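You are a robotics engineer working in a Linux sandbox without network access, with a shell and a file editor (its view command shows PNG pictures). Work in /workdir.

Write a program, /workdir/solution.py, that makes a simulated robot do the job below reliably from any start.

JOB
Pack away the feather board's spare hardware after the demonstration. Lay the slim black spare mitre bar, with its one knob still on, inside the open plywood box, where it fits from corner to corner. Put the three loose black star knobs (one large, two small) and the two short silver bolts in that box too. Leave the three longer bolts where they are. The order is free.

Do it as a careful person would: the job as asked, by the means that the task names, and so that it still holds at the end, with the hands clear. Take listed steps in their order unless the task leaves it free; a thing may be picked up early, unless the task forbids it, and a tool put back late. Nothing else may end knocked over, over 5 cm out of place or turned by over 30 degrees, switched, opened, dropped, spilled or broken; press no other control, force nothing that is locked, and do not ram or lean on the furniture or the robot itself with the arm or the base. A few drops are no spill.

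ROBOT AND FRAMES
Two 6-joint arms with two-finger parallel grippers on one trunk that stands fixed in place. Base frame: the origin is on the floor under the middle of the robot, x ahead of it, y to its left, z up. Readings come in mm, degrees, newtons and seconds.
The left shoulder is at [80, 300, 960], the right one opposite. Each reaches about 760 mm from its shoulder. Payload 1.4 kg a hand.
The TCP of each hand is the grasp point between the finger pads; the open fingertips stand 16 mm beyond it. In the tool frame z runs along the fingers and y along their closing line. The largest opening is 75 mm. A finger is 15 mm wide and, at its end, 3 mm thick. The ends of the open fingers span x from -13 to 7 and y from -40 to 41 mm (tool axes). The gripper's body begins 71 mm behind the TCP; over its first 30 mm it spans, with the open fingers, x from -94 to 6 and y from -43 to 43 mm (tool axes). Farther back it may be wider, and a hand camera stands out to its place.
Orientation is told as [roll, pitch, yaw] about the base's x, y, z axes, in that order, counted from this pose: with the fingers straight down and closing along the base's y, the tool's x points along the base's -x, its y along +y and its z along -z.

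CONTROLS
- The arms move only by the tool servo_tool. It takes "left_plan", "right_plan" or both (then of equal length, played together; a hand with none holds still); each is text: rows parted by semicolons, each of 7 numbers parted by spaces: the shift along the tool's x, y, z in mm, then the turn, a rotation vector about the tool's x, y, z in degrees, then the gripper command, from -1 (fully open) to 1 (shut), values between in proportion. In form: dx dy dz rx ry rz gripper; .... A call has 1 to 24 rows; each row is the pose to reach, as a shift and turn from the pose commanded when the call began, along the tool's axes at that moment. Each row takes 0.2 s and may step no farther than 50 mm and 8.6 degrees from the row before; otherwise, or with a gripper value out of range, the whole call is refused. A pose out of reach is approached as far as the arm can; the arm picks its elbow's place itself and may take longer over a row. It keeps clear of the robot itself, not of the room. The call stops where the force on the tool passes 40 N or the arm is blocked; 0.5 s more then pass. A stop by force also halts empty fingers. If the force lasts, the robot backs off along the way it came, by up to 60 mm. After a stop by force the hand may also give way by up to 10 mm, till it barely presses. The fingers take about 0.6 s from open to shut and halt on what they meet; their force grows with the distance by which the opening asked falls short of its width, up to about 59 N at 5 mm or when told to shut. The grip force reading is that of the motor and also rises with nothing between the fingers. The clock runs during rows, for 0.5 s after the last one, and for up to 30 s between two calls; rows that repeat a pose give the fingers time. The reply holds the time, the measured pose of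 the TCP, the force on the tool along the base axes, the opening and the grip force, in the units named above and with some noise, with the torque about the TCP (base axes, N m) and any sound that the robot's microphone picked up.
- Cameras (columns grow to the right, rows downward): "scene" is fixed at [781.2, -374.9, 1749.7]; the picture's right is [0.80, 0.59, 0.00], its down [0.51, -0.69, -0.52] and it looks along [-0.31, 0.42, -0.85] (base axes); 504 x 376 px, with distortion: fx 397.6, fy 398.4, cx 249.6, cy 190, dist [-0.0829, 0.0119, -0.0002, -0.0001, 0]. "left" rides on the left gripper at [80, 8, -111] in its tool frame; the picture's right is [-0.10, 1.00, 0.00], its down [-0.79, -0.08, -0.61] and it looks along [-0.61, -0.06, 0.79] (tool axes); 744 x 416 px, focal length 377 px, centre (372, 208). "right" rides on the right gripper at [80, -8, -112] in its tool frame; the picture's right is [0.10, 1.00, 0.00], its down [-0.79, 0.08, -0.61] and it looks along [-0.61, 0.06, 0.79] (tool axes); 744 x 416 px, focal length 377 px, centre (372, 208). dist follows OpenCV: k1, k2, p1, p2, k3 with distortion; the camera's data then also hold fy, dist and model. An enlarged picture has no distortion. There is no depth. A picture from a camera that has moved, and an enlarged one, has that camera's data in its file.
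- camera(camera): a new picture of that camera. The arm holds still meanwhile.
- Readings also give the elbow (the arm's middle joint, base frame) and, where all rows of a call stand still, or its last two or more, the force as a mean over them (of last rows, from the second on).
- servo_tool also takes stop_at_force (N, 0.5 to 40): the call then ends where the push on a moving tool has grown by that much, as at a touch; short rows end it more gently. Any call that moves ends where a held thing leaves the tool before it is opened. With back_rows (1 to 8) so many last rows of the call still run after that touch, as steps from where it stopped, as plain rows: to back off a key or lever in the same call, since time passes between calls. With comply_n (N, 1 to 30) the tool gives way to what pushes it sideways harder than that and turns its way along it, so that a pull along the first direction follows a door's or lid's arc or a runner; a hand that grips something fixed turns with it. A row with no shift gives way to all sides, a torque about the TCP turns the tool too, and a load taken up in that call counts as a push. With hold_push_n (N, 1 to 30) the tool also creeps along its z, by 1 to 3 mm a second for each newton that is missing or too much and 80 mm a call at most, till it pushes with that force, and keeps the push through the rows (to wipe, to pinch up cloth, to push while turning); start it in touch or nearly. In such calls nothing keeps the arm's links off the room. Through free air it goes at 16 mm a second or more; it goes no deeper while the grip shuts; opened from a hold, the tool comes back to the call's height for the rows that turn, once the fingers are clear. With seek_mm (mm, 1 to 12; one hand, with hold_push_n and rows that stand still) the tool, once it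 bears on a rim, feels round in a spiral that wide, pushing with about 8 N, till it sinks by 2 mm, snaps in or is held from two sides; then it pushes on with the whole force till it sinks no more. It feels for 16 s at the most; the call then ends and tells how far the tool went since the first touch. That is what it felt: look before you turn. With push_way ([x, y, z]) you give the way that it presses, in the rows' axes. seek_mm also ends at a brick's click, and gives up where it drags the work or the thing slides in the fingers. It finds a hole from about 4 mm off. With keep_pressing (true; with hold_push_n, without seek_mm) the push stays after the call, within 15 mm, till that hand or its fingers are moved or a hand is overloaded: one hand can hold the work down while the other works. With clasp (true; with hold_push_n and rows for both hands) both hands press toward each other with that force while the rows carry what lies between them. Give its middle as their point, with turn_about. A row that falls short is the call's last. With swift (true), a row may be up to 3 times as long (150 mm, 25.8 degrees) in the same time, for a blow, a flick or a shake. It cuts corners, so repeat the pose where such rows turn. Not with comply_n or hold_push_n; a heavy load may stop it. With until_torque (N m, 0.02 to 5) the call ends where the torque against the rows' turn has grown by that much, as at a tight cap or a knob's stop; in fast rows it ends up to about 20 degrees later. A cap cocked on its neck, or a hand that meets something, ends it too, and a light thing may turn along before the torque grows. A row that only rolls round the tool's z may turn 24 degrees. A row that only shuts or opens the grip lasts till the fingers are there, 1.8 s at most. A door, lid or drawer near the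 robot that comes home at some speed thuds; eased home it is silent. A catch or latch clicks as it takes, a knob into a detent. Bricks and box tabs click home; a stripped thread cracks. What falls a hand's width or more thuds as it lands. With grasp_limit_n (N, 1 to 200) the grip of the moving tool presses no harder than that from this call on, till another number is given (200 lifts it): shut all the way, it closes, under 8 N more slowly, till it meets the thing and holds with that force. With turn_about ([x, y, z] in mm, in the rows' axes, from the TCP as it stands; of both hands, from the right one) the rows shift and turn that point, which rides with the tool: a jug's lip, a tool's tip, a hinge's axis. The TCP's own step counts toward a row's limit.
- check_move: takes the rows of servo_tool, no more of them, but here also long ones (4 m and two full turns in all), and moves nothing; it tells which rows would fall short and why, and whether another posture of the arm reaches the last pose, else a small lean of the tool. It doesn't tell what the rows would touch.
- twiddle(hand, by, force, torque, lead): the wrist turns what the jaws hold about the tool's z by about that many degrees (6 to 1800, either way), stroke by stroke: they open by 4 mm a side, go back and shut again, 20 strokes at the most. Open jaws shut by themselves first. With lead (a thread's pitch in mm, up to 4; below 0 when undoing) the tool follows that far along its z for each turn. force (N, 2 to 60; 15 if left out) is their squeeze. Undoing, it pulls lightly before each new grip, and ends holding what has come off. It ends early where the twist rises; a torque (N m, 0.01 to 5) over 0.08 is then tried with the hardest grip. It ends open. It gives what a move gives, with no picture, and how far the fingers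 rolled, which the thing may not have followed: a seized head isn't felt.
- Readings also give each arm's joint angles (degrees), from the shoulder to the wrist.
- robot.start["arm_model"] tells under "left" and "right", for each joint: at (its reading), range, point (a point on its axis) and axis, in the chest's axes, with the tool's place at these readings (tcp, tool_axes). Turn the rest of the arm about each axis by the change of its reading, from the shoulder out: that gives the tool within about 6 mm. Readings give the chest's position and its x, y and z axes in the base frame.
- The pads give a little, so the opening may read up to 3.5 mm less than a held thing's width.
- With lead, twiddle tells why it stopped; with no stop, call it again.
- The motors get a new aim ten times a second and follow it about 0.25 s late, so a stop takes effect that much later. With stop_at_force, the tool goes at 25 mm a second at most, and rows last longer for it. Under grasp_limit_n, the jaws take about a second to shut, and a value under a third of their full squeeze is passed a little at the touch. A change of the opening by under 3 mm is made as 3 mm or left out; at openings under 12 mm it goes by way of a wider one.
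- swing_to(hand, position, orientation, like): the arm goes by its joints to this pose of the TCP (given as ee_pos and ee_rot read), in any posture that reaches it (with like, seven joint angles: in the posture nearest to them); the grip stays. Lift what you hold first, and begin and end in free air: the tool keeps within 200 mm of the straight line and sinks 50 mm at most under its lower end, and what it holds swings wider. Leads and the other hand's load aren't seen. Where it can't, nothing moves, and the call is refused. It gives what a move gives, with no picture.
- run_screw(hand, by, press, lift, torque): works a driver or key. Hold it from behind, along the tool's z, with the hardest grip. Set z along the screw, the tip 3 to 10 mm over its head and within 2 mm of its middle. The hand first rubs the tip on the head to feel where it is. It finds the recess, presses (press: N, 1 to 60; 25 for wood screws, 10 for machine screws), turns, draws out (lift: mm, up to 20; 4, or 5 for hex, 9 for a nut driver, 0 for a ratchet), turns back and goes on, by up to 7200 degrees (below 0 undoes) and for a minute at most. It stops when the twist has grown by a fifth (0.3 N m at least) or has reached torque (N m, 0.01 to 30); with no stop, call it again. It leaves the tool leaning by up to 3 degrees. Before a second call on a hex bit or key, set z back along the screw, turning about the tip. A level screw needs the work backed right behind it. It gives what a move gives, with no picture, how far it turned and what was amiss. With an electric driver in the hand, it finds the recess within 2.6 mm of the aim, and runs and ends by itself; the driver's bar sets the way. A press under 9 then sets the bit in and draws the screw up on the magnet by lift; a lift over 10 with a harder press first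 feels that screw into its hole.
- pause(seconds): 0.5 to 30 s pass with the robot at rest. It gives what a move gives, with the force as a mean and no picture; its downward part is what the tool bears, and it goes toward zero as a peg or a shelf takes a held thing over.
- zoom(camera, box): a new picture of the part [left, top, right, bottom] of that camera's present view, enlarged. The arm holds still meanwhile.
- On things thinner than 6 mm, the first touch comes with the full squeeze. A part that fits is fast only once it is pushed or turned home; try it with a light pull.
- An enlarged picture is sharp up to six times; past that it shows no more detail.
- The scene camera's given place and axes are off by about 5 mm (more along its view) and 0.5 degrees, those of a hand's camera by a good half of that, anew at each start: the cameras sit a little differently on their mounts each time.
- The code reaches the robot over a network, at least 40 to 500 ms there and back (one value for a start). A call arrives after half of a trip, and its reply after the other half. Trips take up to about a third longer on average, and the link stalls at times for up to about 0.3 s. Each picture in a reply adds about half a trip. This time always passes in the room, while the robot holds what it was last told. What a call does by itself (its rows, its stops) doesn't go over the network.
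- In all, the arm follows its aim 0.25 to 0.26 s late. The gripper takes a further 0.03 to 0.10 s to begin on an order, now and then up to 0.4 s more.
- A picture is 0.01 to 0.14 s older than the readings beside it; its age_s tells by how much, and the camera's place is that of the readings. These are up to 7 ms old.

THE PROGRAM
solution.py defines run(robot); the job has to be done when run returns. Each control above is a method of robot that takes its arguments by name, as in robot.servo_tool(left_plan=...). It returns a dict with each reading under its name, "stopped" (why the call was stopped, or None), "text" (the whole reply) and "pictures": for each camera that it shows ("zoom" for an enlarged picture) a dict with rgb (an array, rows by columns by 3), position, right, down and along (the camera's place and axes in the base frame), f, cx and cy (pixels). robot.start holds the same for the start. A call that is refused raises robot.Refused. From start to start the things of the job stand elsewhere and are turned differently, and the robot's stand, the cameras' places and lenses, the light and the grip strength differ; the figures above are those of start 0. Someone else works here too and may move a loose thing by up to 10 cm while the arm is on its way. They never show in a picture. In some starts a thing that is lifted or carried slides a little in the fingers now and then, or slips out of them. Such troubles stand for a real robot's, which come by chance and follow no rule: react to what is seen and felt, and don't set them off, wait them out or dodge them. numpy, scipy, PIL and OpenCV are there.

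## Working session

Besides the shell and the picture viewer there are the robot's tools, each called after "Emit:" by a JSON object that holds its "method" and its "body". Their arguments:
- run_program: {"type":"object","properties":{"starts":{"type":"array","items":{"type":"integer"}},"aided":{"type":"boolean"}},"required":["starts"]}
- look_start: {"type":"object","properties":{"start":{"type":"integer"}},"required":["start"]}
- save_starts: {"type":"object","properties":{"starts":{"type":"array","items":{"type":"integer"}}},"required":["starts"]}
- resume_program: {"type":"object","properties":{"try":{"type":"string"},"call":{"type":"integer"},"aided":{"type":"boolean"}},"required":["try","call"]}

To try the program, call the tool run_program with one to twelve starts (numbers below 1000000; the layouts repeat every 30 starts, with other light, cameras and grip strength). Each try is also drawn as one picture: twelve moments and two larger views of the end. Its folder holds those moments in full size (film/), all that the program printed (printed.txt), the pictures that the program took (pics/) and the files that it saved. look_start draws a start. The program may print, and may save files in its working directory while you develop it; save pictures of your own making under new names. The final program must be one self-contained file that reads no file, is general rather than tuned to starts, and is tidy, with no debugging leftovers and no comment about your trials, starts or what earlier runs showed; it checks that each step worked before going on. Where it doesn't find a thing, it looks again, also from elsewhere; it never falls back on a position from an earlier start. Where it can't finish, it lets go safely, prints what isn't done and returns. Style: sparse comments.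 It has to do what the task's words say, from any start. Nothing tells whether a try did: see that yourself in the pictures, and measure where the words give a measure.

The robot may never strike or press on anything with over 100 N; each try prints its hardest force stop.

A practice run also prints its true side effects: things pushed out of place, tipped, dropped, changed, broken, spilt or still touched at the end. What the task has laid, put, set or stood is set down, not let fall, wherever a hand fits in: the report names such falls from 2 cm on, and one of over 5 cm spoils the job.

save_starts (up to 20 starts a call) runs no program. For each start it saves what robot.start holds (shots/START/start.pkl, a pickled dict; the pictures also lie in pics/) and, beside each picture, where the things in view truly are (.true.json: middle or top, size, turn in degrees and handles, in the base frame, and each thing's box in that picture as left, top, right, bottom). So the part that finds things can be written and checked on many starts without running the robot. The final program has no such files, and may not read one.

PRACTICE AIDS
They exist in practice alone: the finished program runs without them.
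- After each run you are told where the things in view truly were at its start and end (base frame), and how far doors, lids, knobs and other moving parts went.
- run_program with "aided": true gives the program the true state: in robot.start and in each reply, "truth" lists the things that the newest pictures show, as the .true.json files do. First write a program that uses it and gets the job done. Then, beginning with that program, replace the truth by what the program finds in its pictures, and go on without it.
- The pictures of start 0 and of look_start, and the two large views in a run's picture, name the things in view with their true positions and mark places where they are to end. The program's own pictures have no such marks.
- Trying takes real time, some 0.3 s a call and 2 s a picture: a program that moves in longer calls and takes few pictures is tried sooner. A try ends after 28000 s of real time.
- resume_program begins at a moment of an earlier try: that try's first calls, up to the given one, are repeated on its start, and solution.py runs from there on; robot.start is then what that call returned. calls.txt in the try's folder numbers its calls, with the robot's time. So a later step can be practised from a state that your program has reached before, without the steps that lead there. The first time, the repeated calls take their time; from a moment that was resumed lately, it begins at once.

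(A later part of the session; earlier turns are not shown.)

```bash
cd /workdir && cat src/bb_find.py
```

```text
# ---------------------------------------------------------------- finding things

RIM_EDGES = rectangle_edges((BOX_INNER, 1), (BOX_OUTER, -1))
BAR_SOLIDS = (SHAPES['bar'][:1] + [(88, 88, 0, 0, 10, 15, 27), (88, 88, 0, 0, 21.3, 26.5, 40.5)]
              + [(88 + x, 88 + x, y, y, 9.3, 26.5, 40.5) for x, y in circle(17.4, count=5)])


def around(place, reach):
    return place[0] - reach, place[0] + reach, place[1] - reach, place[1] + reach


def search_box(views, area):
    """Likely poses of the rim: a pale ring with plywood inside."""
    plan = Plan(views, RIM_Z, area, 2.0)
    ridge = np.minimum(cv2.morphologyEx(np.log(plan.rgb[..., 2] + 12), cv2.MORPH_TOPHAT, square(9)), 0.5) * plan.free
    wood = np.clip(warmth(plan.rgb), 0, 0.35) * plan.free

    def score(yaw):
        return (plan.mean(ridge, [centred(BOX_OUTER), centred(BOX_INNER)], yaw)
                + plan.mean(wood, [centred(np.subtract(BOX_INNER, 5))], yaw))

    return [pose for _, pose in plan.peaks(score, np.arange(0, 180, 2.0), 40, 0.15, 2)]


def align_box(view, box, spread, pivot):
    """Coarse fit of the rim in a view whose camera pose is uncertain."""
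    rgb = view.smooth(0.8)
    width = int(np.clip(20 / view.grain(box[:3, 3]), 9, 45))
    ridge = cv2.morphologyEx(np.log(rgb[..., 2] + 12), cv2.MORPH_TOPHAT, square(width))
    by_wood = cv2.dilate(cv2.erode((warmth(rgb) > 0.3).astype(np.uint8), square(3)), square(width))
    pale = (ridge > 0.3) & (by_wood > 0) & (rgb[..., 0] > 120) & (rgb[..., 0] >= rgb[..., 2])
    distance = cv2.distanceTransform((~pale).astype(np.uint8), cv2.DIST_L2, 3)
    points = sides(np.add(BOX_INNER, BOX_OUTER) / 2, 14)[0]
    steps = np.zeros((1, 6))
    for scale, cap in ((1, 40), (0.4, 25), (0.2, 14), (0.1, 8), (0.05, 5), (0.025, 4)):
        steps = steps[np.arange(6000) % len(steps)] + scale * np.array(spread) * RANDOM.normal(size=(6000, 6))
        pixels = view.project(carry(nudged(box, steps, pivot), points))
        miss = np.where(view.lookup(view.free, pixels) > 0, np.minimum(view.lookup(distance, pixels) / cap, 1), 0.55)
        steps = steps[np.argsort(miss.mean(1) + 0.004 * ((steps / spread) ** 2).sum(1))[:60]]
    return nudged(box, steps[0], pivot)


def fit_box(view, box, spread, pivot):
    return fit_edges([(view, view.smooth(0.7)[..., 1:].mean(-1))], RIM_EDGES, box, spread, pivot, (6, 4, 3))


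def find_panel(view, area):
    plan = Plan([view], PANEL_Z, area, 4.0)
    red = np.clip(plan.rgb[..., 0] - plan.rgb[..., 2], 0, 40)

    def score(yaw):
        inside, share = plan.seen_mean(red, [centred(PANEL_HALF)], yaw)
        outside = plan.seen_mean(red, [centred(PANEL_HALF), centred(np.add(PANEL_HALF, 24))], yaw)[0]
        return (inside - outside) * np.minimum(share / 0.4, 1)

    for _, pose in plan.peaks(score, np.arange(-90, 90, 2.0), 50, 5, 1):
        rgb = view.smooth(0.9)
        fit = fit_edges([(view, rgb[..., 0] - rgb[..., 2])], rectangle_edges((PANEL_HALF, -1)), pose,
                        (15, 15, 0.1, 0.01, 0.01, 3), pose[:3, 3], (5, 3))
        return Body('panel', levelled(fit.pose, PANEL_Z))


def brass_map(plan):
    """How much each place looks like a knob's brass insert in its black head."""
    light = lightness(plan.rgb)
    centre = plan.mean(light, [circle(4.2)])
    ring = plan.stencil([circle(13), circle(8)])
    brightest = cv2.dilate(plan.blurred(light, 1.6), (ring > ring.max() / 2).astype(np.uint8))
    contrast = np.minimum(centre - plan.mean(light, [circle(12), circle(6.5)]), centre - brightest + 0.45)
    colour = plan.blurred(plan.rgb, 1.5)
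    golden = (warmth(colour) > 0.15) & (colour[..., 1] > 0.68 * colour[..., 0]) | (colour[..., 1] > 0.9 * plan.rgb.max())
    yellow = np.log((plan.rgb[..., 1] + 12) / (plan.rgb[..., 2] + 12))
    tint = plan.mean(yellow, [circle(3.6)]) - plan.mean(yellow, [circle(12), circle(6.5)])
    return (0.5 * contrast * golden + 2 * tint) * plan.free


def find_board(views, area):
    """The tall feather board: a black body with two knobs on top."""
    wide, plan = views[0], Plan(views, BOARD_Z, area, 1.0)
    light, brass, rated = lightness(wide.rgb), brass_map(plan), []
    brass_near = cv2.dilate(brass, square(5))
    for _, spot in plan.peaks(lambda _: brass, [0], 20, 0.45, 12):
        for yaw, along in zip(*grid(np.arange(-12, 13, 1.5), (0, -200))):
            board = Body('tall board', flat(*spot[:3, 3], yaw) @ frame((along, 0, 0)))
            inside = wide.shadow(board.blocks())
            if inside.sum() > 1000:
                beside = cv2.dilate(inside, square(9)) - inside
                knobs = plan.sample(brass_near, carry(board.pose, np.array([[0.0, 0, 0], [200, 0, 0]])))
                rated.append((light[beside > 0].mean() - light[inside > 0].mean() - light[inside > 0].std()
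                              + 0.2 * knobs.clip(0, 0.8).sum() - 0.012 * abs(yaw) + 0.0001 * along, board))
    if rated:
        return max(rated, key=lambda pair: pair[0])[1]


def knob_edges(kind):
    """Pairs of points just within and without a knob's outline and the holes in its lobes."""
    count, mean, swell, ring, first = (5, 24, 2.6, 17, 0) if kind == 'large knob' else (4, 19.2, -2.3, 13.3, 45)
    radius = mean + swell * np.cos(count * np.linspace(0, 2 * np.pi, 60, endpoint=False))
    holes = circle(ring, count=count) @ turn('z', first)[:2, :2].T
    return [at_height(np.vstack([circle(radius + out, count=60)] + [circle(4.6 + out, *at, 10) for at in holes]), 0)
            for out in (-1.2, 1.2)]


def find_knobs(views, z, area):
    plan = Plan(views, z + 28.5, area, 0.8)
    brass, light, found = brass_map(plan), lightness(plan.rgb), []
    for value, spot in plan.peaks(lambda _: brass, [0], 30, 0.5):
        poses, rated = flat(*spot[:2, 3], z, np.arange(0, 90, 2.0)), []
        for kind in ('large knob', 'small knob'):
            within, without = (plan.sample(light, carry(poses, points)) for points in knob_edges(kind))
            step = without - within
            match = np.minimum(np.abs(step), 0.3).mean(1) + 0.5 * np.clip(step, -0.3, 0.3).mean(1)
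            rated.append((match.max(), Body(kind, poses[match.argmax()])))
        knob = max(rated, key=lambda pair: pair[0])[1]
        ray = spot[:3, 3] - views[0].pose[:3, 3]
        knob.pose[:2, 3] += ray[:2] * (z + knob.height - plan.z) / ray[2]
        found.append((value, knob))
    return found


def brass_offset(view, knob):
    """How far across the line of sight the knob's insert appears from where it should be."""
    top = knob.place + [0, 0, knob.height]
    plan = Plan([view], top[2], around(top, 50), 0.8)
    brass, offsets = brass_map(plan), [np.full(3, np.inf)]
    for _, seen in plan.peaks(lambda _: brass, [0], 30, 0.5):
        ray, offset = unit(seen[:3, 3] - view.pose[:3, 3]), seen[:3, 3] - top
        offsets.append(offset - ray * (offset @ ray))
    return min(offsets, key=np.linalg.norm)


def fit_bar(view, pose, spread):
    """Fit the bar's outline; it may turn about the place where it is gripped."""
    pivot, knob = carry(pose, np.array([[BAR_BALANCE, 0, 5], [88, 0, 33]]))
    reaches = np.clip(np.array([9, 5, 2.5, 1.4]) / view.grain(knob), 3, 48)
    return fit_edges([(view, 60 * lightness(view.smooth(0.8)))], silhouette_edges(BAR_SOLIDS), pose, spread, pivot, reaches)


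def find_bars(views, z, area):
    plan = Plan(views, z + 8, area, 2.0)
    light = lightness(plan.rgb)

    def score(yaw):
        bar, share = plan.seen_mean(light, [rectangle(-100, 100, -7, 7)], yaw)
        beside = [plan.seen_mean(light, [rectangle(-60, 60, y, y + 6)], yaw)[0] for y in (-23, 17)]
        return np.minimum(np.minimum(*beside) - bar, 1.5) * np.minimum(share / 0.5, 1)

    found = []
    for _, line in plan.peaks(score, np.arange(0, 180, 2.0), 90, 0.25, 4):
        poses = [levelled(line, z) @ flat(along, 0, 0, yaw) for along, yaw in zip(*grid(np.arange(-60, 61, 5), (0, 180)))]
        view = max(views, key=lambda view: view.sees(carry(line, at_height(rectangle(-110, 110, -9, 9, 9), 0))).sum())
        pose = max(poses, key=lambda pose: darkness(view, Body('bar', pose, BAR_SOLIDS)))
        fit = fit_bar(view, pose, (10, 5, 0.1, 0.01, 0.01, 3))
        knob = carry(fit.pose, at_height(circle(20, 88), 35))
        if fit.count > 50 and fit.share > 0.75 and view.sees(knob).mean() > 0.6:
            found.append((fit.share + darkness(view, Body('bar', fit.pose, BAR_SOLIDS)), Body('bar', levelled(fit.pose, z))))
    return found


def darkness(view, body):
    """How much darker the picture is within the body's outline than around it."""
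    inside = view.shadow(body.blocks())
    beside = cv2.dilate(inside, square(2 * int(5 / view.grain(body.place)) + 3)) - inside
    inner, outer = (lightness(view.rgb[mask * view.free > 0]) for mask in (inside, beside))
    return outer.mean() - inner.mean() if min(len(inner), len(outer)) > 20 else 0.0


def bolt_score(plan, half):
    """For each yaw a map: a narrow ridge of this half length with a head, and none beyond its ends."""
    colours = np.log(plan.blurred(plan.rgb, 0.6) + 20)
    light, tint = colours.mean(-1), 2 * (colours[..., 0] - colours[..., 2])
    slopes = np.array([np.gradient(image, plan.step) for image in (light, tint)])
    steep = np.hypot(slopes[:, 0], slopes[:, 1]) + 1e-6
    edge = np.tanh(steep / 0.07) * (plan.free & (warmth(plan.rgb) < 0.3) & (plan.blurred(plan.rgb.mean(-1), 3) > 50))
    busy, hidden = plan.mean(edge.max(0), [circle(2.3)]), plan.mean(~plan.free, [circle(4)])

    def score(yaw):
        spin = turn('z', yaw)[:2, :2].astype(np.float32)

        def at(image, x, y=0):
            return np.roll(image, np.rint(spin @ [-x, -y] / plan.step).astype(int), (1, 0))

        facing = (slopes[:, 1] * spin[0, 1] + slopes[:, 0] * spin[1, 1]) / steep
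        across = edge * facing * np.square(np.square(facing))
        flanks = plan.mean(np.dstack([*across, *-across]).clip(0), [rectangle(-4, 4, -5, 5)], yaw)
        ridge = 3 * np.maximum(np.minimum(flanks[..., 0], flanks[..., 2]), np.minimum(flanks[..., 1], flanks[..., 3]))
        beyond = np.maximum(ridge, 0.6 * hidden)
        shank = [at(ridge, x) for x in np.linspace(5 - half, half - 9, int(half / 5))]
        return (0.4 * (np.min(shank, 0) + np.mean(shank, 0)) + 0.3 * np.minimum(at(busy, half - 3, 5), at(busy, half - 3, -5))
                - 0.7 * np.maximum(at(beyond, half + 7), at(beyond, -half - 7))
                - 0.08 * sum(at(busy, x, y) for x in (5 - half, -2) for y in (-8.5, 8.5)))

    return score


def find_bolts(views, z, area):
    plan, found = Plan(views, z + 4.5, np.add(area, (-30, 30, -30, 30)), 1.0), []
    within = np.pad(np.ones(np.subtract(plan.free.shape, 60), np.float32), 30)
    for kind, half, bonus in (('short bolt', 17, 0), ('long bolt', 29, 0.25)):
        score = bolt_score(plan, half)
        for _, rough in plan.peaks(lambda yaw: score(yaw) * within, np.arange(0, 360, 12.0), 12, 0.35, 5):
            near = Plan(views, z + 4.5, around(rough[:3, 3], half + 22), 0.6)
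            finer, close = bolt_score(near, half), np.linalg.norm(near.points - rough[:3, 3], axis=-1) < 7
            yaws = yaw_of(rough) + np.add(*grid(np.arange(-9, 10, 3), (0, 180)))
            for value, pose in near.peaks(lambda yaw: finer(yaw) * close, yaws, 14, 0.4, 1):
                found.append((value + bonus, Body(kind, levelled(pose, z))))
    return distinct(found)


def distinct(found):
    """Rated bodies, best first, without those that lie on better ones."""
    kept = []
    for value, body in sorted(found, key=lambda pair: -pair[0]):
        core = carry(body.pose, np.array([[x, 0, 4.0] for x in (-8, 0, 8)]))
        if all(other.gap(core[None])[0] > 2 for _, other in kept):
            kept.append((value, body))
    return kept
```

```bash
cd /workdir && cat src/c_arm.py src/d_plan.py
```

```text
# ---------------------------------------------------------------- the arms

class Trouble(Exception):
    """A step did not go as planned."""


class Arm:
    """Postures q are joint readings plus calibrated offsets; poses are true ones."""

    ELBOW_STRAIGHT = 24.0

    def __init__(self, robot, side):
        self.robot, self.side = robot, side
        self.chain = Chain(robot.start['arm_model'][side], robot.start['chest position'])
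        self.shoulder = self.chain.points[0]
        self.limits = self.chain.limits + [2.5, -2.5]
        self.offsets, self.sag, self.play = np.zeros((3, 6))
        self.friction = np.array([0.2, 0.65, 0.4, 0.35, 0.25, 0.3])
        self.base, self.trim = np.eye(4), np.eye(4)
        self.width, self.load, self.calibrated = WIDEST, None, False
        self.read(robot.start)
        self.aim, self.asked, self.hover = self.angles, self.angles, None
        self.eye = View(robot.start['pictures'][side], inverse(self.chain.pose(self.angles))).without(hand_blocks(WIDEST), 7)

    def read(self, reply):
        self.angles = np.array(reply[self.side + '_joint angles'], float)[self.chain.joints]
        self.opening = reply[self.side + '_opening']

    @property
    def q(self):
        return self.angles + self.offsets

    @property
    def pose(self):
        return self.pose_at(self.q)

    def pose_at(self, q):
        return self.trim @ self.chain.pose(q)

    def bearing(self, point):
        """Distance and heading of a point from the shoulder."""
        x, y = np.moveaxis(np.asarray(point)[..., :2] - self.shoulder[:2], -1, 0)
        return np.hypot(x, y), np.degrees(np.arctan2(y, x))

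    def postures(self, poses, seed=None):
        """Postures for poses, and how many degrees each has to spare (below 0: out of reach)."""
        if seed is None:
            seed = np.tile([0.0, 50, 65, 50, 90, 0], (len(poses), 1))
            seed[:, 0] = self.bearing(poses[:, :3, 3])[1] * self.chain.axes[0, 2]
        q, solved = self.chain.solve(inverse(self.trim) @ poses, seed)
        angles = q - self.offsets
        spare = np.minimum(angles - self.limits[:, 0], self.limits[:, 1] - angles).min(1)
        # Near the straight elbow a degree gives little reach, so the reach counts instead.
        reach = 200 * (np.cos(np.radians(self.ELBOW_STRAIGHT / 2)) - np.cos(np.radians(angles[:, 2].clip(0) / 2)))
        return q, np.where(solved, np.minimum(spare, reach), -30.0)

    def cloud(self, q, opening, load=None, step=6):
        """Points on the hand and its load for each posture."""
        links = self.trim @ self.chain.links(q)
        shut, parting = hand_cloud(step)
        tool = links[:, 5] @ self.chain.tool
        parts = [carry(tool, shut + parting * np.reshape(opening, (-1, 1, 1))),
                 carry(links[:, 4] @ self.chain.tool, WRIST_MOTOR)]
        if load is not None:
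            parts.append(carry(tool @ load.pose, load.cloud(step + 1)))
        return np.concatenate(parts, 1).astype(np.float32)

    def follow(self, path, width=None, steady=False):
        """Play postures as rows, leading each joint by its sag and friction, which are learnt on the way.

        A steady move may meet something: it goes on from the posture last asked for and learns nothing.
        """
        self.width = self.width if width is None else width
        for first in range(0, len(path), 22):
            self.asked, before, aims = self.asked if steady else self.q, self.angles, []
            for q in path[first:first + 22]:
                self.play = np.clip(self.play + (q - self.asked) / 0.15, -1, 1)
                aims.append(q - self.offsets + self.sag + self.friction * self.play)
                self.asked = q
            self.send(aims)
            if not steady and self.angles[2] > self.ELBOW_STRAIGHT + 5:
                slack = self.aim - self.angles
                sliding = (np.abs(self.play) > 0.99) & (np.abs(self.angles - before) > 0.15)
                surprise = slack - self.sag - np.where(sliding, self.friction * self.play,
                                                       np.clip(slack - self.sag, -self.friction, self.friction))
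                self.sag += 0.45 * surprise.clip(-1.5, 1.5)
                self.friction = np.clip(self.friction + 0.2 * surprise * self.play * sliding, 0.1, 1.2)
                self.play = np.clip((slack - self.sag) / self.friction, -1, 1)

    def send(self, aims):
        rows = difference(inverse(self.chain.pose(self.aim)) @ self.chain.pose(np.array(aims)), np.eye(4))
        grip = 1 - 2 * self.width / WIDEST
        plan = '; '.join(' '.join(f'{value:.3f}' for value in (*row, grip)) for row in rows)
        try:
            reply = self.robot.servo_tool(**{self.side + '_plan': plan})
        except self.robot.Refused as refusal:
            raise Trouble(f'a move of the {self.side} arm was refused: {refusal}') from None
        self.read(reply)
        self.aim = aims[-1]
        if reply['stopped'] or 'out of reach' in reply['text']:
            self.aim, self.asked, self.play = self.angles + self.sag, self.q, np.zeros(6)
            note('   short', reply['text'][:200])
        if reply['stopped']:
            raise Trouble(reply['stopped'])

    def set_fingers(self, width):
        self.width = width
        self.send([self.aim] * 3)

    def sweep(self, waypoints, stride, width=None):
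        """Go through postures along straight lines in joint space."""
        path, last = [], self.q
        for q in waypoints:
            steps = self.chain.pose(np.linspace(last, q, 13))
            steps = np.linalg.norm(difference(steps[1:], steps[:-1]).reshape(-1, 2, 3), axis=2)
            count = int(np.ceil(12 * (steps / [stride, 5.5]).max() + 1e-3))
            path.extend(np.linspace(last, q, count + 1)[1:])
            last = q
        self.follow(path, width)

    def glide(self, goal, stride=12.0, width=None, steady=False):
        """Move the tool in a straight line."""
        start = self.pose_at(self.asked) if steady else self.pose
        way = difference(goal, start)
        count = int(np.ceil(max(np.linalg.norm(way[:3]) / stride, np.linalg.norm(way[3:]) / 4, 1)))
        path, spare = self.postures(nudged(start, np.linspace(0, way, count + 1)[1:], start[:3, 3]), self.q)
        if spare.min() < -2.5:
            raise Trouble(f'the {self.side} arm cannot reach')
        self.follow(path, width, steady)

    def settle(self, goal, within=2.2, stride=12.0, width=None):
        self.glide(goal, stride, width)
        for _ in range(2):
            if np.linalg.norm(difference(goal, self.pose)[:3]) > within:
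                self.glide(goal)
        if np.linalg.norm(difference(goal, self.pose)[:3]) > 12:
            raise Trouble(f'the {self.side} arm does not get to its place')

    def step_down(self, goal):
        """Tells by how much the hand fell short of the step."""
        lag = self.pose[2, 3] - self.pose_at(self.asked)[2, 3]
        self.glide(goal, 6.0, steady=True)
        note('   step', difference(self.pose, goal)[:3], self.pose[2, 3] - goal[2, 3] - lag)
        return self.pose[2, 3] - goal[2, 3] - lag

    def touch(self, depth):
        """Feel downward by at most depth; tells whether something bears the hand."""
        behind = 0
        for _ in range(depth // 4):
            missed = self.step_down(shifted(self.pose_at(self.asked), [0, 0, -4]))
            behind = max(behind + missed, 0)
            if behind > 5 and missed > 2.5 or behind > 11:
                return True
        return False

    def lower(self, goal, beyond=0):
        """Go down to the goal in steps and feel beyond it; tells whether something bears the hand."""
        start = self.pose_at(self.asked)
        count = int(np.ceil(np.linalg.norm(goal[:3, 3] - start[:3, 3]) / 16))
        for share in np.linspace(0, 1, count + 1)[1:]:
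            if self.step_down(nudged(start, share * difference(goal, start), start[:3, 3])) > 6 and self.touch(8):
                return True
        return self.touch(beyond)

    def rise(self):
        """Return to where the last descent began."""
        if self.hover is not None and self.pose[2, 3] < self.pose_at(self.hover)[2, 3] - 8:
            self.glide(self.pose_at(self.hover))
        self.hover, self.trim = None, self.base

    def holds(self, kind):
        narrowest, widest = HOLDS[kind].widths
        return narrowest <= self.opening <= widest

    def relax(self):
        """Stop pressing, without moving."""
        self.asked, self.play = self.q, np.zeros(6)
        self.send([self.angles + self.sag])

    def look(self):
        picture = self.robot.camera(camera=self.side)['pictures'][self.side]
        view = View(picture, self.pose @ inverse(self.chain.pose(self.angles)))
        return view.without([carry(self.pose, block) for block in hand_blocks(self.opening)], 7)

    def calibrate(self, sightings):
        """Fit joint offsets and a shift to pairs of joint readings and true tool poses."""
        angles, poses = map(np.array, zip(*sightings))

        def misfit(x):
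            error = difference(shifted(self.chain.pose(angles + x[:6]), x[6:]), poses)
            return np.r_[(error / [2, 2, 2, 0.3, 0.3, 0.3]).ravel(), x[:6] / 2, x[6:] / [5, 5, 2]]

        x = least_squares(misfit, np.zeros(9), loss='soft_l1', f_scale=1.5).x
        self.offsets, self.base, self.trim = x[:6], frame(x[6:]), frame(x[6:])


# ---------------------------------------------------------------- planning

# For each kind: where along it and how high it is gripped, the fingertips' height, the range of
# widths that it reads between the fingers, and the period of its equivalent headings.
Hold = namedtuple('Hold', 'along height tips widths period')
HOLDS = {
    'bar': Hold(BAR_BALANCE, 5, 1.0, (14, 23), 360),
    'large knob': Hold(0, 22, 9.0, (38, 57), 36),
    'small knob': Hold(0, 20, 8.0, (28, 47), 90),
    'short bolt': Hold(-4, 4, 0.3, (3, 14.5), 180),
}
Move = namedtuple('Move', 'pose way opening cost')


def optimise(cost, low, high, count=500, rounds=4):
    """Random search, narrowing in on the best samples."""
    low, high = np.array(low, float), np.array(high, float)
    samples = RANDOM.uniform(low, high, (3 * count, len(low)))
    for spread in 0.14 * 0.55 ** np.arange(rounds):
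        costs = cost(*samples.T)
        best = samples[np.argsort(costs)[:20]]
        samples = best[np.arange(count) % 20] + spread * (high - low) * RANDOM.normal(size=(count, len(low)))
        samples = np.clip(np.vstack([best, samples]), low, high)
    return best[0], costs.min()


def crowding(clouds, bodies):
    """Cost of coming near bodies; touching the job's own things matters less."""
    costs = 0
    for body in bodies:
        gap = body.gap(clouds)
        weight, scale = (14, 2.5) if body.kind in HOLDS else (45, 3.5)
        costs = costs + weight * np.exp(-gap.clip(0) / scale) - 25 * gap.clip(None, 0)
    return costs


def way_out(poses, slant):
    """Shift for each mm of height gained, between straight up and back along the fingers."""
    back = poses[..., :3, 2] / poses[..., 2:3, 2]
    return np.asarray(slant)[..., None] * back * [1, 1, 0] + [0, 0, 1]


def effort(arm, poses, ways, rises, openings, bodies, load=None):
    """Cost of reaching the poses from above, along the ways."""
    q, spare = arm.postures(poses)
    spare = np.minimum(spare, arm.postures(shifted(poses, ways * np.reshape(rises, (-1, 1))), q)[1])
    costs = np.where(spare > 0, 25 * np.exp(-np.abs(spare) / 2.5), 5000 - spare)
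    able = spare > 0
    if able.any():
        cloud = arm.cloud(q[able], np.broadcast_to(openings, able.shape)[able], load)
        lift = (ways * np.reshape(rises, (-1, 1)))[able, None].astype(np.float32)
        costs[able] += crowding(np.concatenate([cloud + part * lift for part in (0, 0.17, 0.35, 0.55, 0.75, 1)], 1), bodies)
    return costs


def natural_lean(arm, point):
    return float(np.interp(arm.bearing(point)[0], [440, 520, 590, 640], [14, 24, 36, 45]))


def grasp_pose(thing, rotation, opening, along=None):
    """The pose that has the thing between the pads and the lower fingertip at its height."""
    hold = HOLDS[thing.kind]
    spot = carry(thing.pose, np.array([[hold.along if along is None else along, 0, hold.height]]))[0]
    z = (thing.place[2] + hold.tips + 16 * -rotation[..., 2, 2] + 6 * np.abs(rotation[..., 2, 0])
         + (opening / 2 + 2) * np.abs(rotation[..., 2, 1]))
    root, slope = rotation @ np.array([-7.0, 0, 0]), rotation @ np.array([0.44, 0, 1])
    pad = root + slope * ((spot[2] - z - root[..., 2]) / slope[..., 2])[..., None]
    return frame(np.concatenate([spot[:2] - pad[..., :2], np.asarray(z)[..., None]], -1), rotation)


def plan_grasp(arm, thing, bodies, wanted_lean):
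    hold = HOLDS[thing.kind]
    toward = arm.bearing(thing.place)[1]
    square = yaw_of(thing.pose) + {'bar': 180, 'large knob': 90}.get(thing.kind, 0)
    twist, level = {'bar': (0, 0.35), 'short bolt': (15, 0.06)}.get(thing.kind, (180, 0.04))

    def build(heading, lean, sway, slant, slack):
        askew = wrap(toward + heading - square, hold.period)
        heading = toward + heading - askew + np.clip(askew, -twist, twist)
        opening = np.minimum(hold.widths[1] + slack, WIDEST)
        poses = grasp_pose(thing, attitude(heading, lean, sway), opening)
        return poses, way_out(poses, slant), opening, np.abs(wrap(heading - square, hold.period))

    def cost(heading, lean, sway, slant, slack):
        poses, ways, opening, askew = build(heading, lean, sway, slant, slack)
        return (effort(arm, poses, ways, HOVER_Z - poses[:, 2, 3], opening, bodies + [thing])
                + level * (6 * np.abs(lean - wanted_lean) + sway ** 2)
                + 0.006 * askew ** 2 + 4 * (1 - slant) + 6 * np.exp(-slack / 7) + 0.02 * np.abs(heading))

    best, least = optimise(cost, [-130, -10, -32, 0, 0], [130, 48, 32, 1, 22], 250)
    return Move(*build(*best)[:3], least)


def held_pose(thing, grasp):
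    """Where a thing sits in the fingers once they have shut on it and squared it."""
    x_axis, y_axis, z_axis = grasp[:3, :3].T
    heading, lean = np.degrees(np.arctan2(-y_axis[0], y_axis[1])), np.degrees(np.arctan2(-x_axis[2], -z_axis[2]))
    square = yaw_of(thing.pose)
    if thing.kind != 'large knob':
        square += wrap(heading - square, min(HOLDS[thing.kind].period, 180))
    settled = Body(thing.kind, flat(*thing.place, square))
    return inverse(grasp_pose(settled, attitude(heading, lean), 0)) @ settled.pose


def plan_placing(arm, box, bodies, more):
    """A pose that sets the arm's load down in the box, sparing room if more knobs are to come."""
    load = arm.load
    opening = min(arm.opening + 10, WIDEST)
    lean_now = np.degrees(np.arctan2(-load.pose[0, 2], -load.pose[2, 2]))
    lowest = np.vstack([carry(load.pose, load.cloud()), finger_slice(16, opening, 1), finger_slice(16, opening, -1)])
    toward = arm.bearing(box.place)[1]
    room = np.c_[tuple(grid(np.arange(-60, 61, 5), np.arange(-45, 46, 5)))]
    spots = carry(box.pose, at_height(room, FLOOR_Z + 10 - RIM_Z))[:, None]
    room = room[np.min([body.gap(spots) for body in bodies], 0) > 13]
    hog = {'bar': 0, 'short bolt': 38}.get(load.kind, 60)
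    # Limits of x, y, heading, tilt, slant and height, and what tilt costs.
    reach, tilt, slant, above, level = {'bar': ((15, 15), 8, 0, 0, 0.5),
                                        'short bolt': ((85, 68), 35, 1, 12, 0.008)}.get(load.kind, ((78, 60), 18, 1, 0, 0.06))

    def build(x, y, heading, lean, sway, slant, above):
        rotation = attitude(toward + heading, lean_now + lean, sway)
        position = np.stack([x, y, 0 * x], -1) @ box.pose[:3, :3].T + box.place - rotation @ load.place
        position[..., 2] = FLOOR_Z + above - (rotation[..., 2, :] @ lowest.T).min(-1)
        poses = frame(position, rotation)
        return poses, way_out(poses, slant)

    def cost(x, y, heading, lean, sway, slant, above):
        poses, ways = build(x, y, heading, lean, sway, slant, above)
        outside = (np.abs(carry(inverse(box.pose) @ poses, lowest)[..., :2]) - BOX_INNER).max((1, 2)).clip(0)
        taken = ((hog - np.hypot(x[:, None] - room[:, 0], y[:, None] - room[:, 1])) / 20).clip(0, 1).sum(1)
        return (effort(arm, poses, ways, HOVER_Z - poses[:, 2, 3], opening, bodies, load) + 100 * outside
                + level * lean ** 2 + min(level, 0.08) * sway ** 2 + 0.01 * np.abs(heading) + 2 * slant
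                + 1.2 * above + 0.12 * taken * more)

    high = np.array([*reach, 75, tilt, tilt, slant, above])
    best, least = optimise(cost, high * [-1, -1, -1, -1, -1, 0, 0], high, 400, 6)
    return Move(*build(*best), opening, least)


def plan_route(arm, goal, bodies, opening, near_edge):
    """Postures that lead to the goal posture clear of the bodies, low and over the table."""
    start, ends = arm.q, arm.pose_at(np.array([arm.q, goal]))
    shares = np.linspace(0, 1, 9)[1:, None, None]

    def legs(postures):
        q = np.concatenate([a + shares * (b - a) for a, b in zip(postures, postures[1:])]).swapaxes(0, 1)
        cloud = arm.cloud(q.reshape(-1, 6), opening, arm.load, 12)
        gaps = np.min([body.gap(cloud, 40.0) for body in bodies], 0).reshape(len(q), -1)
        places = arm.pose_at(q.reshape(-1, 6))[:, :3, 3].reshape(len(q), -1, 3)
        outside = (near_edge + 35 - places[..., 0].min(1)).clip(0) * (arm.load is not None)
        length = np.linalg.norm(np.diff(places, axis=1), axis=2).sum(1)
        return gaps, 0.01 * length + 0.03 * (places[..., 2].max(1) - HOVER_Z).clip(0) + 0.2 * outside

    def detours(*samples):
        postures, spares = [np.tile(start, (len(samples[0]), 1))], []
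        for share, back, up in (samples[:3], samples[3:]):
            poses = arm.pose_at(start + share[:, None] * (goal - start))
            inward = unit((arm.shoulder - poses[:, :3, 3]) * [1, 1, 0])
            q, spare = arm.postures(shifted(poses, inward * back[:, None] + np.outer(up, [0, 0, 1])),
                                    start + share[:, None] * (goal - start))
            postures.append(q)
            spares.append(spare)
        return postures + [np.tile(goal, (len(samples[0]), 1))], np.min(spares, 0)

    def cost(*samples):
        postures, spare = detours(*samples)
        gaps, costs = legs(postures)
        return costs + 30 * np.exp(-gaps.clip(-15) / 7).sum(1) + np.where(spare > 0, 0, 5000 - spare)

    direct = legs([start[None], goal[None]])[0][0]
    if direct[:-1].min() >= min(22, direct[-1]):
        return [goal]
    best = optimise(cost, [0, 0, 0, 0.5, 0, 0], [0.5, 230, 110, 1, 230, 110], 50)[0]
    postures, spare = detours(*best[:, None])
    if spare[0] < 0 or legs(postures)[0].min() < min(3, direct[0] - 1, direct[-1] - 1):
        raise Trouble(f'no free way for the {arm.side} arm')
    return [q[0] for q in postures[1:]]


def plan_view(arm, points, bodies, height, heading=0.0):
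    """A pose at this height from which the hand's camera sees the points, from about the heading."""
    middle = points.mean(0)
    toward = arm.bearing(middle)[1]

    def build(turned, lean, back, aside):
        position = np.einsum('...ab,...b->...a', turn('z', toward + turned), np.stack([-back, aside, 0 * back], -1))
        return frame(position + [*middle[:2], height], attitude(toward + turned, lean))

    def cost(turned, lean, back, aside):
        poses = build(turned, lean, back, aside)
        q, spare = arm.postures(poses)
        cloud = arm.cloud(q, WIDEST, arm.load, 12)
        gap = np.min([body.gap(cloud, 60.0) for body in bodies], 0)
        return (150 * np.exp(-gap.clip(-20) / 12) - 100 * arm.eye.sees(carry(inverse(poses), points)).mean(1)
                + 0.3 * np.abs(turned - heading) + 0.08 * np.abs(back) + 0.05 * np.abs(aside)
                + np.where(spare > 0, 20 * np.exp(-np.abs(spare) / 4), 5000 - spare))

    best, least = optimise(cost, [-70, -10, -40, -50], [70, 50, 300, 50], 150)
    if least > 20:
        raise Trouble(f'the {arm.side} camera finds no place to look from')
    return build(*best)
```

```bash
cd /workdir && cat src/e_job.py
```

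```text
# ---------------------------------------------------------------- the room

WANTED = ['bar', 'large knob', 'small knob', 'small knob', 'short bolt', 'short bolt']
FINDERS = {'bar': (find_bars, 8), 'knob': (find_knobs, 28), 'bolt': (find_bolts, 4)}
IN_REACH = (330, 800, -480, 520)


def family(kind):
    return kind.split()[-1]


def above(bodies, height):
    """The parts of bodies above a height: those that can hide something lying there."""
    blocks = [block for body in bodies for block in body.blocks() if block[:, 2].max() > height]
    return [np.maximum(block, [-np.inf, -np.inf, height]) for block in blocks]


def spots(area, step, z):
    return at_height(np.c_[tuple(grid(np.arange(*area[:2], step), np.arange(*area[2:], step)))], z)


class Room:
    """What is known of the table. Packed things have their poses in the box's frame."""

    def __init__(self, box, board, panel):
        self.box, self.board, self.panel = box, board, panel
        self.loose, self.packed, self.other_bolts, self.mirages = [], [], [], []
        x, y = board.place[:2]
        left = panel.place[1] + PANEL_HALF[1]
        self.near_edge = x - 140
        self.area = np.array([x - 150, x + 160, y - 190, left + 30])
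        self.fixtures = Body('rip fence and far boards', np.eye(4),
                             [(x - 220, x + 600, left + 45, left + 345, 0, TABLE_Z, 965),
                              (x + 170, x + 600, y + 40, y + 330, 0, TABLE_Z, 990)])

    def contents(self):
        return [Body(thing.kind, self.box.pose @ thing.pose, thing.solids) for thing in self.packed]

    def missing(self):
        return list((Counter(WANTED) - Counter(thing.kind for thing in self.packed)).elements())

    def known(self, kind):
        return [thing for thing in self.loose if thing.kind == kind]

    def bodies(self, but=None):
        """Everything that stands up from the table and the panel."""
        return [body for body in [self.fixtures, self.board, self.box] + self.other_bolts + self.loose + self.contents()
                if body is not but]

    def level(self, points):
        """Height of what lies under the points."""
        in_box, on_panel = ((np.abs(carry(inverse(body.pose), np.atleast_2d(points))[:, :2]) < half).all(1)
                            for body, half in ((self.box, BOX_OUTER), (self.panel, np.add(PANEL_HALF, 4))))
        return np.where(in_box, FLOOR_Z, np.where(on_panel, PANEL_Z, TABLE_Z))

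    def find(self, what, views, area, but=None, levels=(PANEL_Z, TABLE_Z)):
        """Rated things of a family on the table or the panel, best first, apart from the known ones."""
        finder, height = FINDERS[what]
        places = spots(np.clip(area, self.area[[0, 0, 2, 2]], self.area[[1, 1, 3, 3]]), 10, 0)
        found = []
        for z in levels:
            here = places[self.level(places) == z]
            if len(here):
                hiding = above(self.bodies(but) + [self.panel] + [body for _, body in found], z + height)
                hiding.append(np.vstack(above([self.box], z + height)))
                bounds = np.c_[here.min(0) - 10, here.max(0) + 10][:2].ravel()
                found += [(value, body) for value, body in finder([view.without(hiding, 3) for view in views], z, bounds)
                          if self.level(body.place)[0] == z and (what == 'knob' or body.place[0] > self.near_edge + 4)]
        return sorted(found, key=lambda pair: -pair[0])

    def notice(self, what, views):
        """Add things of a family that the views show, leaving out what proved a mirage from afar."""
        for value, body in self.find(what, views, self.area):
            note('   notice', value, body.kind, body.place)
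            if value < {'long bolt': 0.85, 'short bolt': 0.5}.get(body.kind, 0):
                continue
            if len(views) > 1 and any(apart(body.pose, pose) < 8 for pose in self.mirages):
                continue
            if len(self.known(body.kind)) < self.missing().count(body.kind):
                self.loose.append(body)
            elif what == 'bolt':
                self.other_bolts.append(body)


def elsewhere(seen, known):
    """Whether two poses of the box differ by more than the cameras do."""
    return apart(seen, known) > 13 or abs(yaw_of(inverse(known) @ seen)) > 4


def best_rim(view, box, spread, pivot, rough=False):
    """Fit the rim near its last pose; if it is not there, wherever it has got to."""
    fits = [fit_box(view, align_box(view, box, spread, pivot) if rough else box, spread, pivot)]
    if fits[0].share < 0.8:
        for pose in [box] + search_box([view], around(box[:3, 3], 240)):
            if apart(pose, box) < 150:
                pose = pose @ flat(0, 0, 0, 180 * round(yaw_of(inverse(pose) @ box) / 180))
                pose = align_box(view, pose, np.maximum(spread, (7, 7, 4, 1, 1, 2)), pivot)
                fits.append(fit_box(view, pose, spread, pivot))
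    return max(fits, key=lambda fit: fit.share * fit.count)


# ---------------------------------------------------------------- the job

class Job:
    TRIES = 7

    def __init__(self, robot):
        self.robot, self.room = robot, None
        self.arms = [Arm(robot, side) for side in ('left', 'right')]
        self.busy = self.origin = self.last_seen = None
        self.scene_error = np.eye(4)
        self.setbacks = Counter()

    # ---- getting about

    def parking(self, arm):
        side = np.sign(arm.shoulder[1])
        return frame((250, 430 * side, 1030), attitude(30 * side, 10))

    def travel(self, arm, pose, width=None):
        if self.busy not in (None, arm):
            self.park()
        self.busy = arm
        q, spare = arm.postures(pose[None])
        if spare[0] < -1.5:
            raise Trouble(f'the {arm.side} arm cannot reach')
        bodies = self.room.bodies() + [self.room.panel]
        opening = arm.opening if width is None else max(width, arm.opening)
        arm.sweep(plan_route(arm, q[0], bodies, opening, self.room.near_edge), 28 if arm.load is None else 18, width)
        return q[0]

    def come_over(self, arm, pose, way, width=None):
        """Go to above the pose; a little short of it where that would stretch the arm."""
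        over = shifted(pose, way * (HOVER_Z - pose[2, 3]))
        inward = unit((arm.shoulder - over[:3, 3]) * [1, 1, 0])
        options = np.array([shifted(over, short * inward) for short in (0, 7, 14)])
        arm.hover = self.travel(arm, options[np.minimum(arm.postures(options)[1], 5).argmax()], width)

    def park(self):
        if self.busy:
            self.busy.rise()
            self.travel(self.busy, self.parking(self.busy))
            self.busy = None

    def look_at(self, arm, points, height, heading=0.0):
        self.travel(arm, plan_view(arm, points, self.room.bodies(), height, heading), WIDEST)
        return arm.look()

    def arm_for(self, point, other=False):
        """The arm on the point's side of the box, calibrated; or the other one if that reaches too."""
        arm, far = self.arms if point[1] > self.room.box.place[1] else self.arms[::-1]
        if other and far.bearing(point)[0] < 650:
            arm = far
        if not arm.calibrated:
            self.calibrate(arm)
        return arm

    # ---- looking

    def scene(self):
        return View(self.robot.camera(camera='scene')['pictures']['scene'], self.scene_error)

    def enlarge(self, wide, area):
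        """The wide view, and enlarged pieces of it that cover the area with the same brightness."""
        pixels, size, views = wide.project(spots(area, 12, PANEL_Z)), wide.size // 3, [wide]
        pixels = pixels[((pixels >= 0) & (pixels < wide.size)).all(1)]
        low, high = pixels.min(0) - 6, pixels.max(0) + 6
        counts = np.ceil((high - low - 16) / (size - 16)).astype(int).clip(1)
        for corner in zip(*grid(*map(np.linspace, low, high - size, counts))):
            left, top = corner = np.clip(corner, 0, wide.size - size).astype(int)
            if ((pixels > corner + 8) & (pixels < corner + size - 8)).all(1).sum() > 6:
                reply = self.robot.zoom(camera='scene', box=[int(v) for v in (*corner, *(corner + size))])
                piece = View(reply['pictures']['zoom'], self.scene_error)
                piece.rgb *= np.median(wide.rgb[top:top + size[1], left:left + size[0]]) / np.median(piece.rgb)
                views.append(piece)
        return views

    def first_survey(self):
        wide = self.scene()
        fits = [fit_box(wide, pose, (20, 20, 20, 0.4, 0.4, 3), pose[:3, 3]) for pose in search_box([wide], IN_REACH)]
        fit = max(fits, key=lambda fit: fit.share, default=None)
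        if fit is None or fit.share < 0.4:
            raise Trouble('the box is not to be seen')
        # The rim's known height tells the camera's error along its view.
        ray = fit.pose[:3, 3] - wide.pose[:3, 3]
        error = frame(ray * (RIM_Z - fit.pose[2, 3]) / ray[2])
        self.scene_error, wide.pose = error @ self.scene_error, error @ wide.pose
        box = Body('box', levelled(error @ fit.pose, RIM_Z))
        views = self.enlarge(wide, (370, 740, -440, 480))
        board = find_board(views, (400, 900, -450, 0))
        if board is None:
            raise Trouble('the tall feather board is not to be seen')
        panel = find_panel(wide.without([np.vstack(above([box], PANEL_Z))] + board.blocks()), (300, 1000, -100, 600))
        if panel is None:
            raise Trouble('the panel is not to be seen')
        self.room = Room(box, board, panel)
        for what in FINDERS:
            self.room.notice(what, [wide] if what == 'bar' else views)
        # A long bolt half hidden by a knob looks short, so the bolts are told apart only later.
        for bolt in self.room.known('short bolt'):
            self.room.loose.remove(bolt)
            self.room.other_bolts.append(bolt)

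    def survey(self, what):
        self.park()
        wide = self.scene()
        if what == 'bolt':
            self.room.other_bolts = []
        self.room.notice(what, [wide] if what == 'bar' else self.enlarge(wide, self.room.area))

    def calibrate(self, arm):
        """Learn the arm's reading errors from views of the box's rim."""
        sightings = []
        for height, heading in ((1100, 0), (1030, 25), (1060, -25), (1010, 0), (1130, 10)):
            rim = carry(self.room.box.pose, sides(BOX_OUTER, 8)[0])
            view = self.look_at(arm, rim, height, heading)
            spread = (4, 4, 4, 1, 1, 1) if sightings else (9, 9, 9, 3, 3, 3)
            fit = best_rim(view, self.room.box.pose, spread, arm.pose[:3, 3], True)
            if self.check_box():
                sightings = []
            elif fit.share > 0.8 and fit.count > 100:
                sightings.append((arm.angles, self.room.box.pose @ inverse(fit.pose) @ arm.pose))
                note('cal', arm.side, arm.pose[:3, 3], fit.share, fit.count, difference(sightings[-1][1], arm.pose))
                arm.calibrate(sightings)
                if len(sightings) == 3:
                    break
        if not sightings:
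            raise Trouble(f'the {arm.side} camera does not find the box')
        arm.calibrated = True

    def move_box(self, seen):
        box = self.room.box
        moved = elsewhere(seen, box.pose)
        if moved:
            note('BOX MOVED', box.place, seen[:3, 3])
            box.pose = levelled(seen, RIM_Z)
        return moved

    def check_box(self):
        """Follow the box with the scene camera; tells whether it has moved."""
        box = self.room.box.pose
        fit = best_rim(self.scene(), box, (5, 5, 0.3, 0.1, 0.1, 2), box[:3, 3])
        return fit.share > 0.5 and self.move_box(fit.pose)

    def sight_load(self, arm, view):
        """Measure how the bar sits in the fingers."""
        if arm.load.kind == 'bar':
            fit = fit_bar(view, arm.pose @ arm.load.pose, (6, 3, 1.5, 0.5, 4, 0.3))
            note('held', fit.share, fit.count, difference(inverse(arm.pose @ arm.load.pose) @ fit.pose, np.eye(4)))
            if fit.share > 0.4 and fit.count > 25:
                arm.load.pose = inverse(arm.pose) @ fit.pose

    def sight_box(self, arm):
        """Set the arm's pose right by the rim as its camera sees it; tells whether the box has moved."""
        view = arm.look()
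        self.sight_load(arm, view)
        view = view.without(Body('', arm.pose @ arm.load.pose, arm.load.solids).blocks(), 8)
        fit = best_rim(view, self.room.box.pose, (4, 4, 4, 1, 1, 1), arm.pose[:3, 3])
        note('rim', fit.share, fit.count, difference(self.room.box.pose @ inverse(fit.pose) @ arm.pose, arm.pose))
        if fit.share < (0.9 if elsewhere(fit.pose, self.room.box.pose) else 0.75) or fit.count < 50:
            return self.check_box()
        moved = self.move_box(fit.pose)
        arm.trim = self.room.box.pose @ inverse(fit.pose) @ arm.trim
        return moved

    def spot(self, view, thing, reach):
        """The thing of this family that the view shows nearest to where it was."""
        room = self.room
        if thing.kind == 'bar':
            clear = view.without(above(room.bodies(thing), thing.place[2] + 8))
            fit = fit_bar(clear, thing.pose, (6, 6, 2, 0.3, 0.3, 1.5))
            note('bar fit', fit.share, fit.count)
            if fit.share > 0.42 and fit.count > 50 and darkness(clear, Body('bar', fit.pose, BAR_SOLIDS)) > 0.26:
                return Body('bar', levelled(fit.pose, thing.place[2]))
            reach += 110
        found = room.find(family(thing.kind), [view], around(thing.place, reach), thing,
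                          (PANEL_Z, TABLE_Z) if reach > 40 else (thing.place[2],))
        note('found', [(round(value, 2), body.kind, body.place.round()) for value, body in found])
        found = [(value - apart(body.pose, thing.pose) / 200, body) for value, body in found if body.kind in HOLDS]
        return max(found, key=lambda pair: pair[0], default=(0, None))[1]

    def reconcile(self, arm, thing, seen, yaw):
        """A small difference is the arm's error and a large one a move; tells whether it was small."""
        still = apart(seen.pose, thing.pose) < 16 and seen.place[2] == thing.place[2]
        if still:
            arm.trim = shifted(arm.trim, thing.place - seen.place)
        thing.pose = flat(*(thing if still else seen).place, yaw)
        return still

    def inspect(self, arm, thing):
        """Look at a thing from near by, and around it if it is gone."""
        self.last_seen = thing.place
        for height, heading, reach in ((110, 0, 35), (190, 0, 130), (170, 30, 130), (170, -30, 130)):
            points = np.vstack([carry(thing.pose, thing.cloud(20)), thing.place + prism(circle(0.7 * reach), 0, 30)])
            seen = self.spot(self.look_at(arm, points, thing.place[2] + height + 50 * (thing.kind == 'bar'), heading), thing, reach)
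            if seen:
                thing.kind, thing.solids = seen.kind, seen.solids
                return self.reconcile(arm, thing, seen, yaw_of(seen.pose))
        self.room.loose.remove(thing)
        self.room.mirages.append(thing.pose)
        raise Trouble(f'the {thing.kind} is not where it was seen')

    def search(self, kind):
        """Look for a thing of this kind: with the scene camera, then over the table with the hands' cameras."""
        room = self.room
        self.survey(family(kind))
        x0, _, y0, y1 = room.area
        patches = [(x0 + 85, y) for y in (y0 + 90, y0 + 230, y1 - 130, y1 - 300)]
        if self.last_seen is not None:
            patches.insert(0, self.last_seen[:2])
        for heading in (0, 30, -30):
            for middle in patches:
                if room.known(kind):
                    return
                points = spots(around(middle, 91), 45, PANEL_Z)
                room.notice(family(kind), [self.look_at(self.arm_for(middle), points, 1085, heading)])
        if not room.known(kind):
            raise Trouble(f'no {kind} is to be seen')

    # ---- handling

    def aim(self, arm, thing, pose, opening):
        """The grasp pose, set right by another look at the thing."""
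        view = arm.look()
        if family(thing.kind) == 'knob':
            error = brass_offset(view, thing)
            note('aim', error)
            if np.linalg.norm(error) < 10:
                arm.trim = shifted(arm.trim, -error)
                return pose
        elif seen := self.spot(view, thing, 25):
            turned = wrap(yaw_of(seen.pose) - yaw_of(thing.pose), 180)
            note('aim', seen.place - thing.place, turned, check(self, seen))
            bar_turn = turned * (thing.kind == 'bar')
            if self.reconcile(arm, thing, seen, yaw_of(thing.pose) + bar_turn) and max(abs(turned) / 25, abs(bar_turn) / 8) < 1:
                return grasp_pose(thing, turn('z', bar_turn) @ pose[:3, :3], opening)
        elif thing.kind == 'short bolt':
            return pose
        raise Trouble(f'the {thing.kind} has moved')

    def pick(self, arm, thing):
        room, hold = self.room, HOLDS[thing.kind]
        lean = natural_lean(arm, room.box.place)
        if thing.kind == 'bar':
            lean = max(lean, natural_lean(arm, thing.place))
        elif thing.kind == 'short bolt':
            lean = max(lean - 20, 12)
        pose, way, opening, cost = plan_grasp(arm, thing, room.bodies(thing) + [room.panel] * int(thing.place[2] < PANEL_Z), lean)
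        note('grasp', thing.kind, check(self, thing), 'cost', round(cost), angles_of(pose), opening, arm.postures(pose[None])[1])
        if cost > 400:
            raise Trouble(f'the {arm.side} hand cannot get at the {thing.kind}')
        self.come_over(arm, pose, way, opening)
        arm.settle(shifted(pose, 32 * way), 3)
        pose = self.aim(arm, thing, pose, opening)
        arm.settle(shifted(pose, 30 * way))
        if family(thing.kind) == 'knob':
            if arm.lower(pose):
                raise Trouble(f'the fingers meet something at the {thing.kind}')
            arm.settle(pose, 2.5)
        else:
            if not arm.lower(pose, 24) or arm.pose[2, 3] > pose[2, 3] + 12:
                raise Trouble(f'the fingers do not get down beside the {thing.kind}')
            arm.relax()
            note('touched', difference(arm.pose, pose))
            arm.trim = shifted(arm.trim, [0, 0, pose[2, 3] - hold.tips - arm.pose[2, 3]])
        sink = (opening - hold.widths[0]) / 2 * abs(pose[2, 1])
        arm.glide(shifted(arm.pose, [0, 0, -sink]), width=0, steady=True)
        arm.set_fingers(0)
        note('gripped', arm.opening, difference(arm.pose, pose))
        if not arm.holds(thing.kind):
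            arm.set_fingers(opening)
            raise Trouble(f'the fingers missed the {thing.kind}')
        arm.load = Body(thing.kind, held_pose(thing, arm.pose), BAR_SOLIDS if thing.kind == 'bar' else None)
        self.origin = Move(arm.pose, way, opening, cost)
        room.loose.remove(thing)
        arm.glide(shifted(arm.pose, 12 * way), 4)
        arm.rise()
        self.sight_load(arm, arm.look())

    def release(self, arm, opening):
        arm.relax()
        if not arm.holds(arm.load.kind):
            raise Trouble(f'the {arm.load.kind} has left the fingers')
        arm.set_fingers(opening)
        arm.load = None

    def place(self, arm):
        room, kind = self.room, arm.load.kind
        more = sum(family(other) == 'knob' for other in room.missing()) > 1 and kind != 'bar'
        pose, way, opening, cost = plan_placing(arm, room.box, room.bodies() + [room.panel], more)
        resting = pose @ arm.load.pose
        note('placing', kind, 'cost', round(cost), angles_of(pose), (inverse(room.box.pose) @ resting)[:3, 3], arm.postures(pose[None])[1])
        if cost > 600:
            raise Trouble(f'the {arm.side} hand finds no room for the {kind}')
        self.come_over(arm, pose, way)
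        for height in (RIM_Z + 9, RIM_Z + 7):
            if self.sight_box(arm):
                raise Trouble('the box has moved')
            pose = resting @ inverse(arm.load.pose)
            arm.settle(shifted(pose, way * (height - FLOOR_Z)))
        arm.lower(pose, 4 if kind == 'short bolt' else 20)
        note('down', difference(arm.pose, pose))
        if arm.pose[2, 3] > pose[2, 3] + 16:
            raise Trouble(f'the {kind} does not go down into the box')
        resting = levelled(arm.pose @ arm.load.pose, FLOOR_Z)
        self.release(arm, opening)
        room.packed.append(Body(kind, inverse(room.box.pose) @ resting))
        self.last_seen = None
        arm.rise()
        note('seen', arm.look().size)
        note('placed', check(self, Body(kind, resting)))

    def put_back(self, arm):
        pose, way, opening, _ = self.origin
        thing = Body(arm.load.kind, pose @ arm.load.pose)
        self.come_over(arm, pose, way)
        arm.lower(pose, 20)
        self.release(arm, opening)
        self.room.loose.append(thing)
        arm.rise()

    def pack(self, kind):
        room = self.room
        if not (self.busy and self.busy.load):
            if not room.known(kind):
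                self.search(kind)
            side = self.busy.shoulder[1] if self.busy else 1
            thing = max(room.known(kind), key=lambda thing: thing.place[1] * side)
            arm = self.arm_for(thing.place, self.setbacks[kind] in (3, 5))
            self.inspect(arm, thing)
            self.check_box()
            self.pick(arm, thing)
        self.place(self.busy)

    def recover(self, giving_up):
        arm = self.busy
        if arm:
            if arm.load:
                arm.set_fingers(0)
                if not arm.holds(arm.load.kind):
                    self.last_seen, arm.load = arm.pose[:3, 3], None
            arm.rise()
            if arm.load and giving_up:
                self.put_back(arm)
        self.check_box()

    def work(self):
        for arm in self.arms:
            arm.glide(shifted(arm.pose, [0, 0, 95]), 25)
            arm.sweep(arm.postures(self.parking(arm)[None])[0], 32)
        self.first_survey()
        room = self.room
        note('box', check(self, room.box), 'board', room.board.place, yaw_of(room.board.pose), 'panel', room.panel.place)
        for body in room.loose + room.other_bolts:
            note('  ', body.kind, check(self, body))
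        while True:
            kinds = [kind for kind in room.missing() if self.setbacks[kind] < self.TRIES]
            if not kinds:
                break
            try:
                self.pack(kinds[0])
                self.setbacks[kinds[0]] = 0
            except Trouble as trouble:
                note('TROUBLE', trouble)
                self.setbacks[kinds[0]] += 1
                self.recover(self.setbacks[kinds[0]] >= self.TRIES)
        self.park()
        note('END', room.missing())
```

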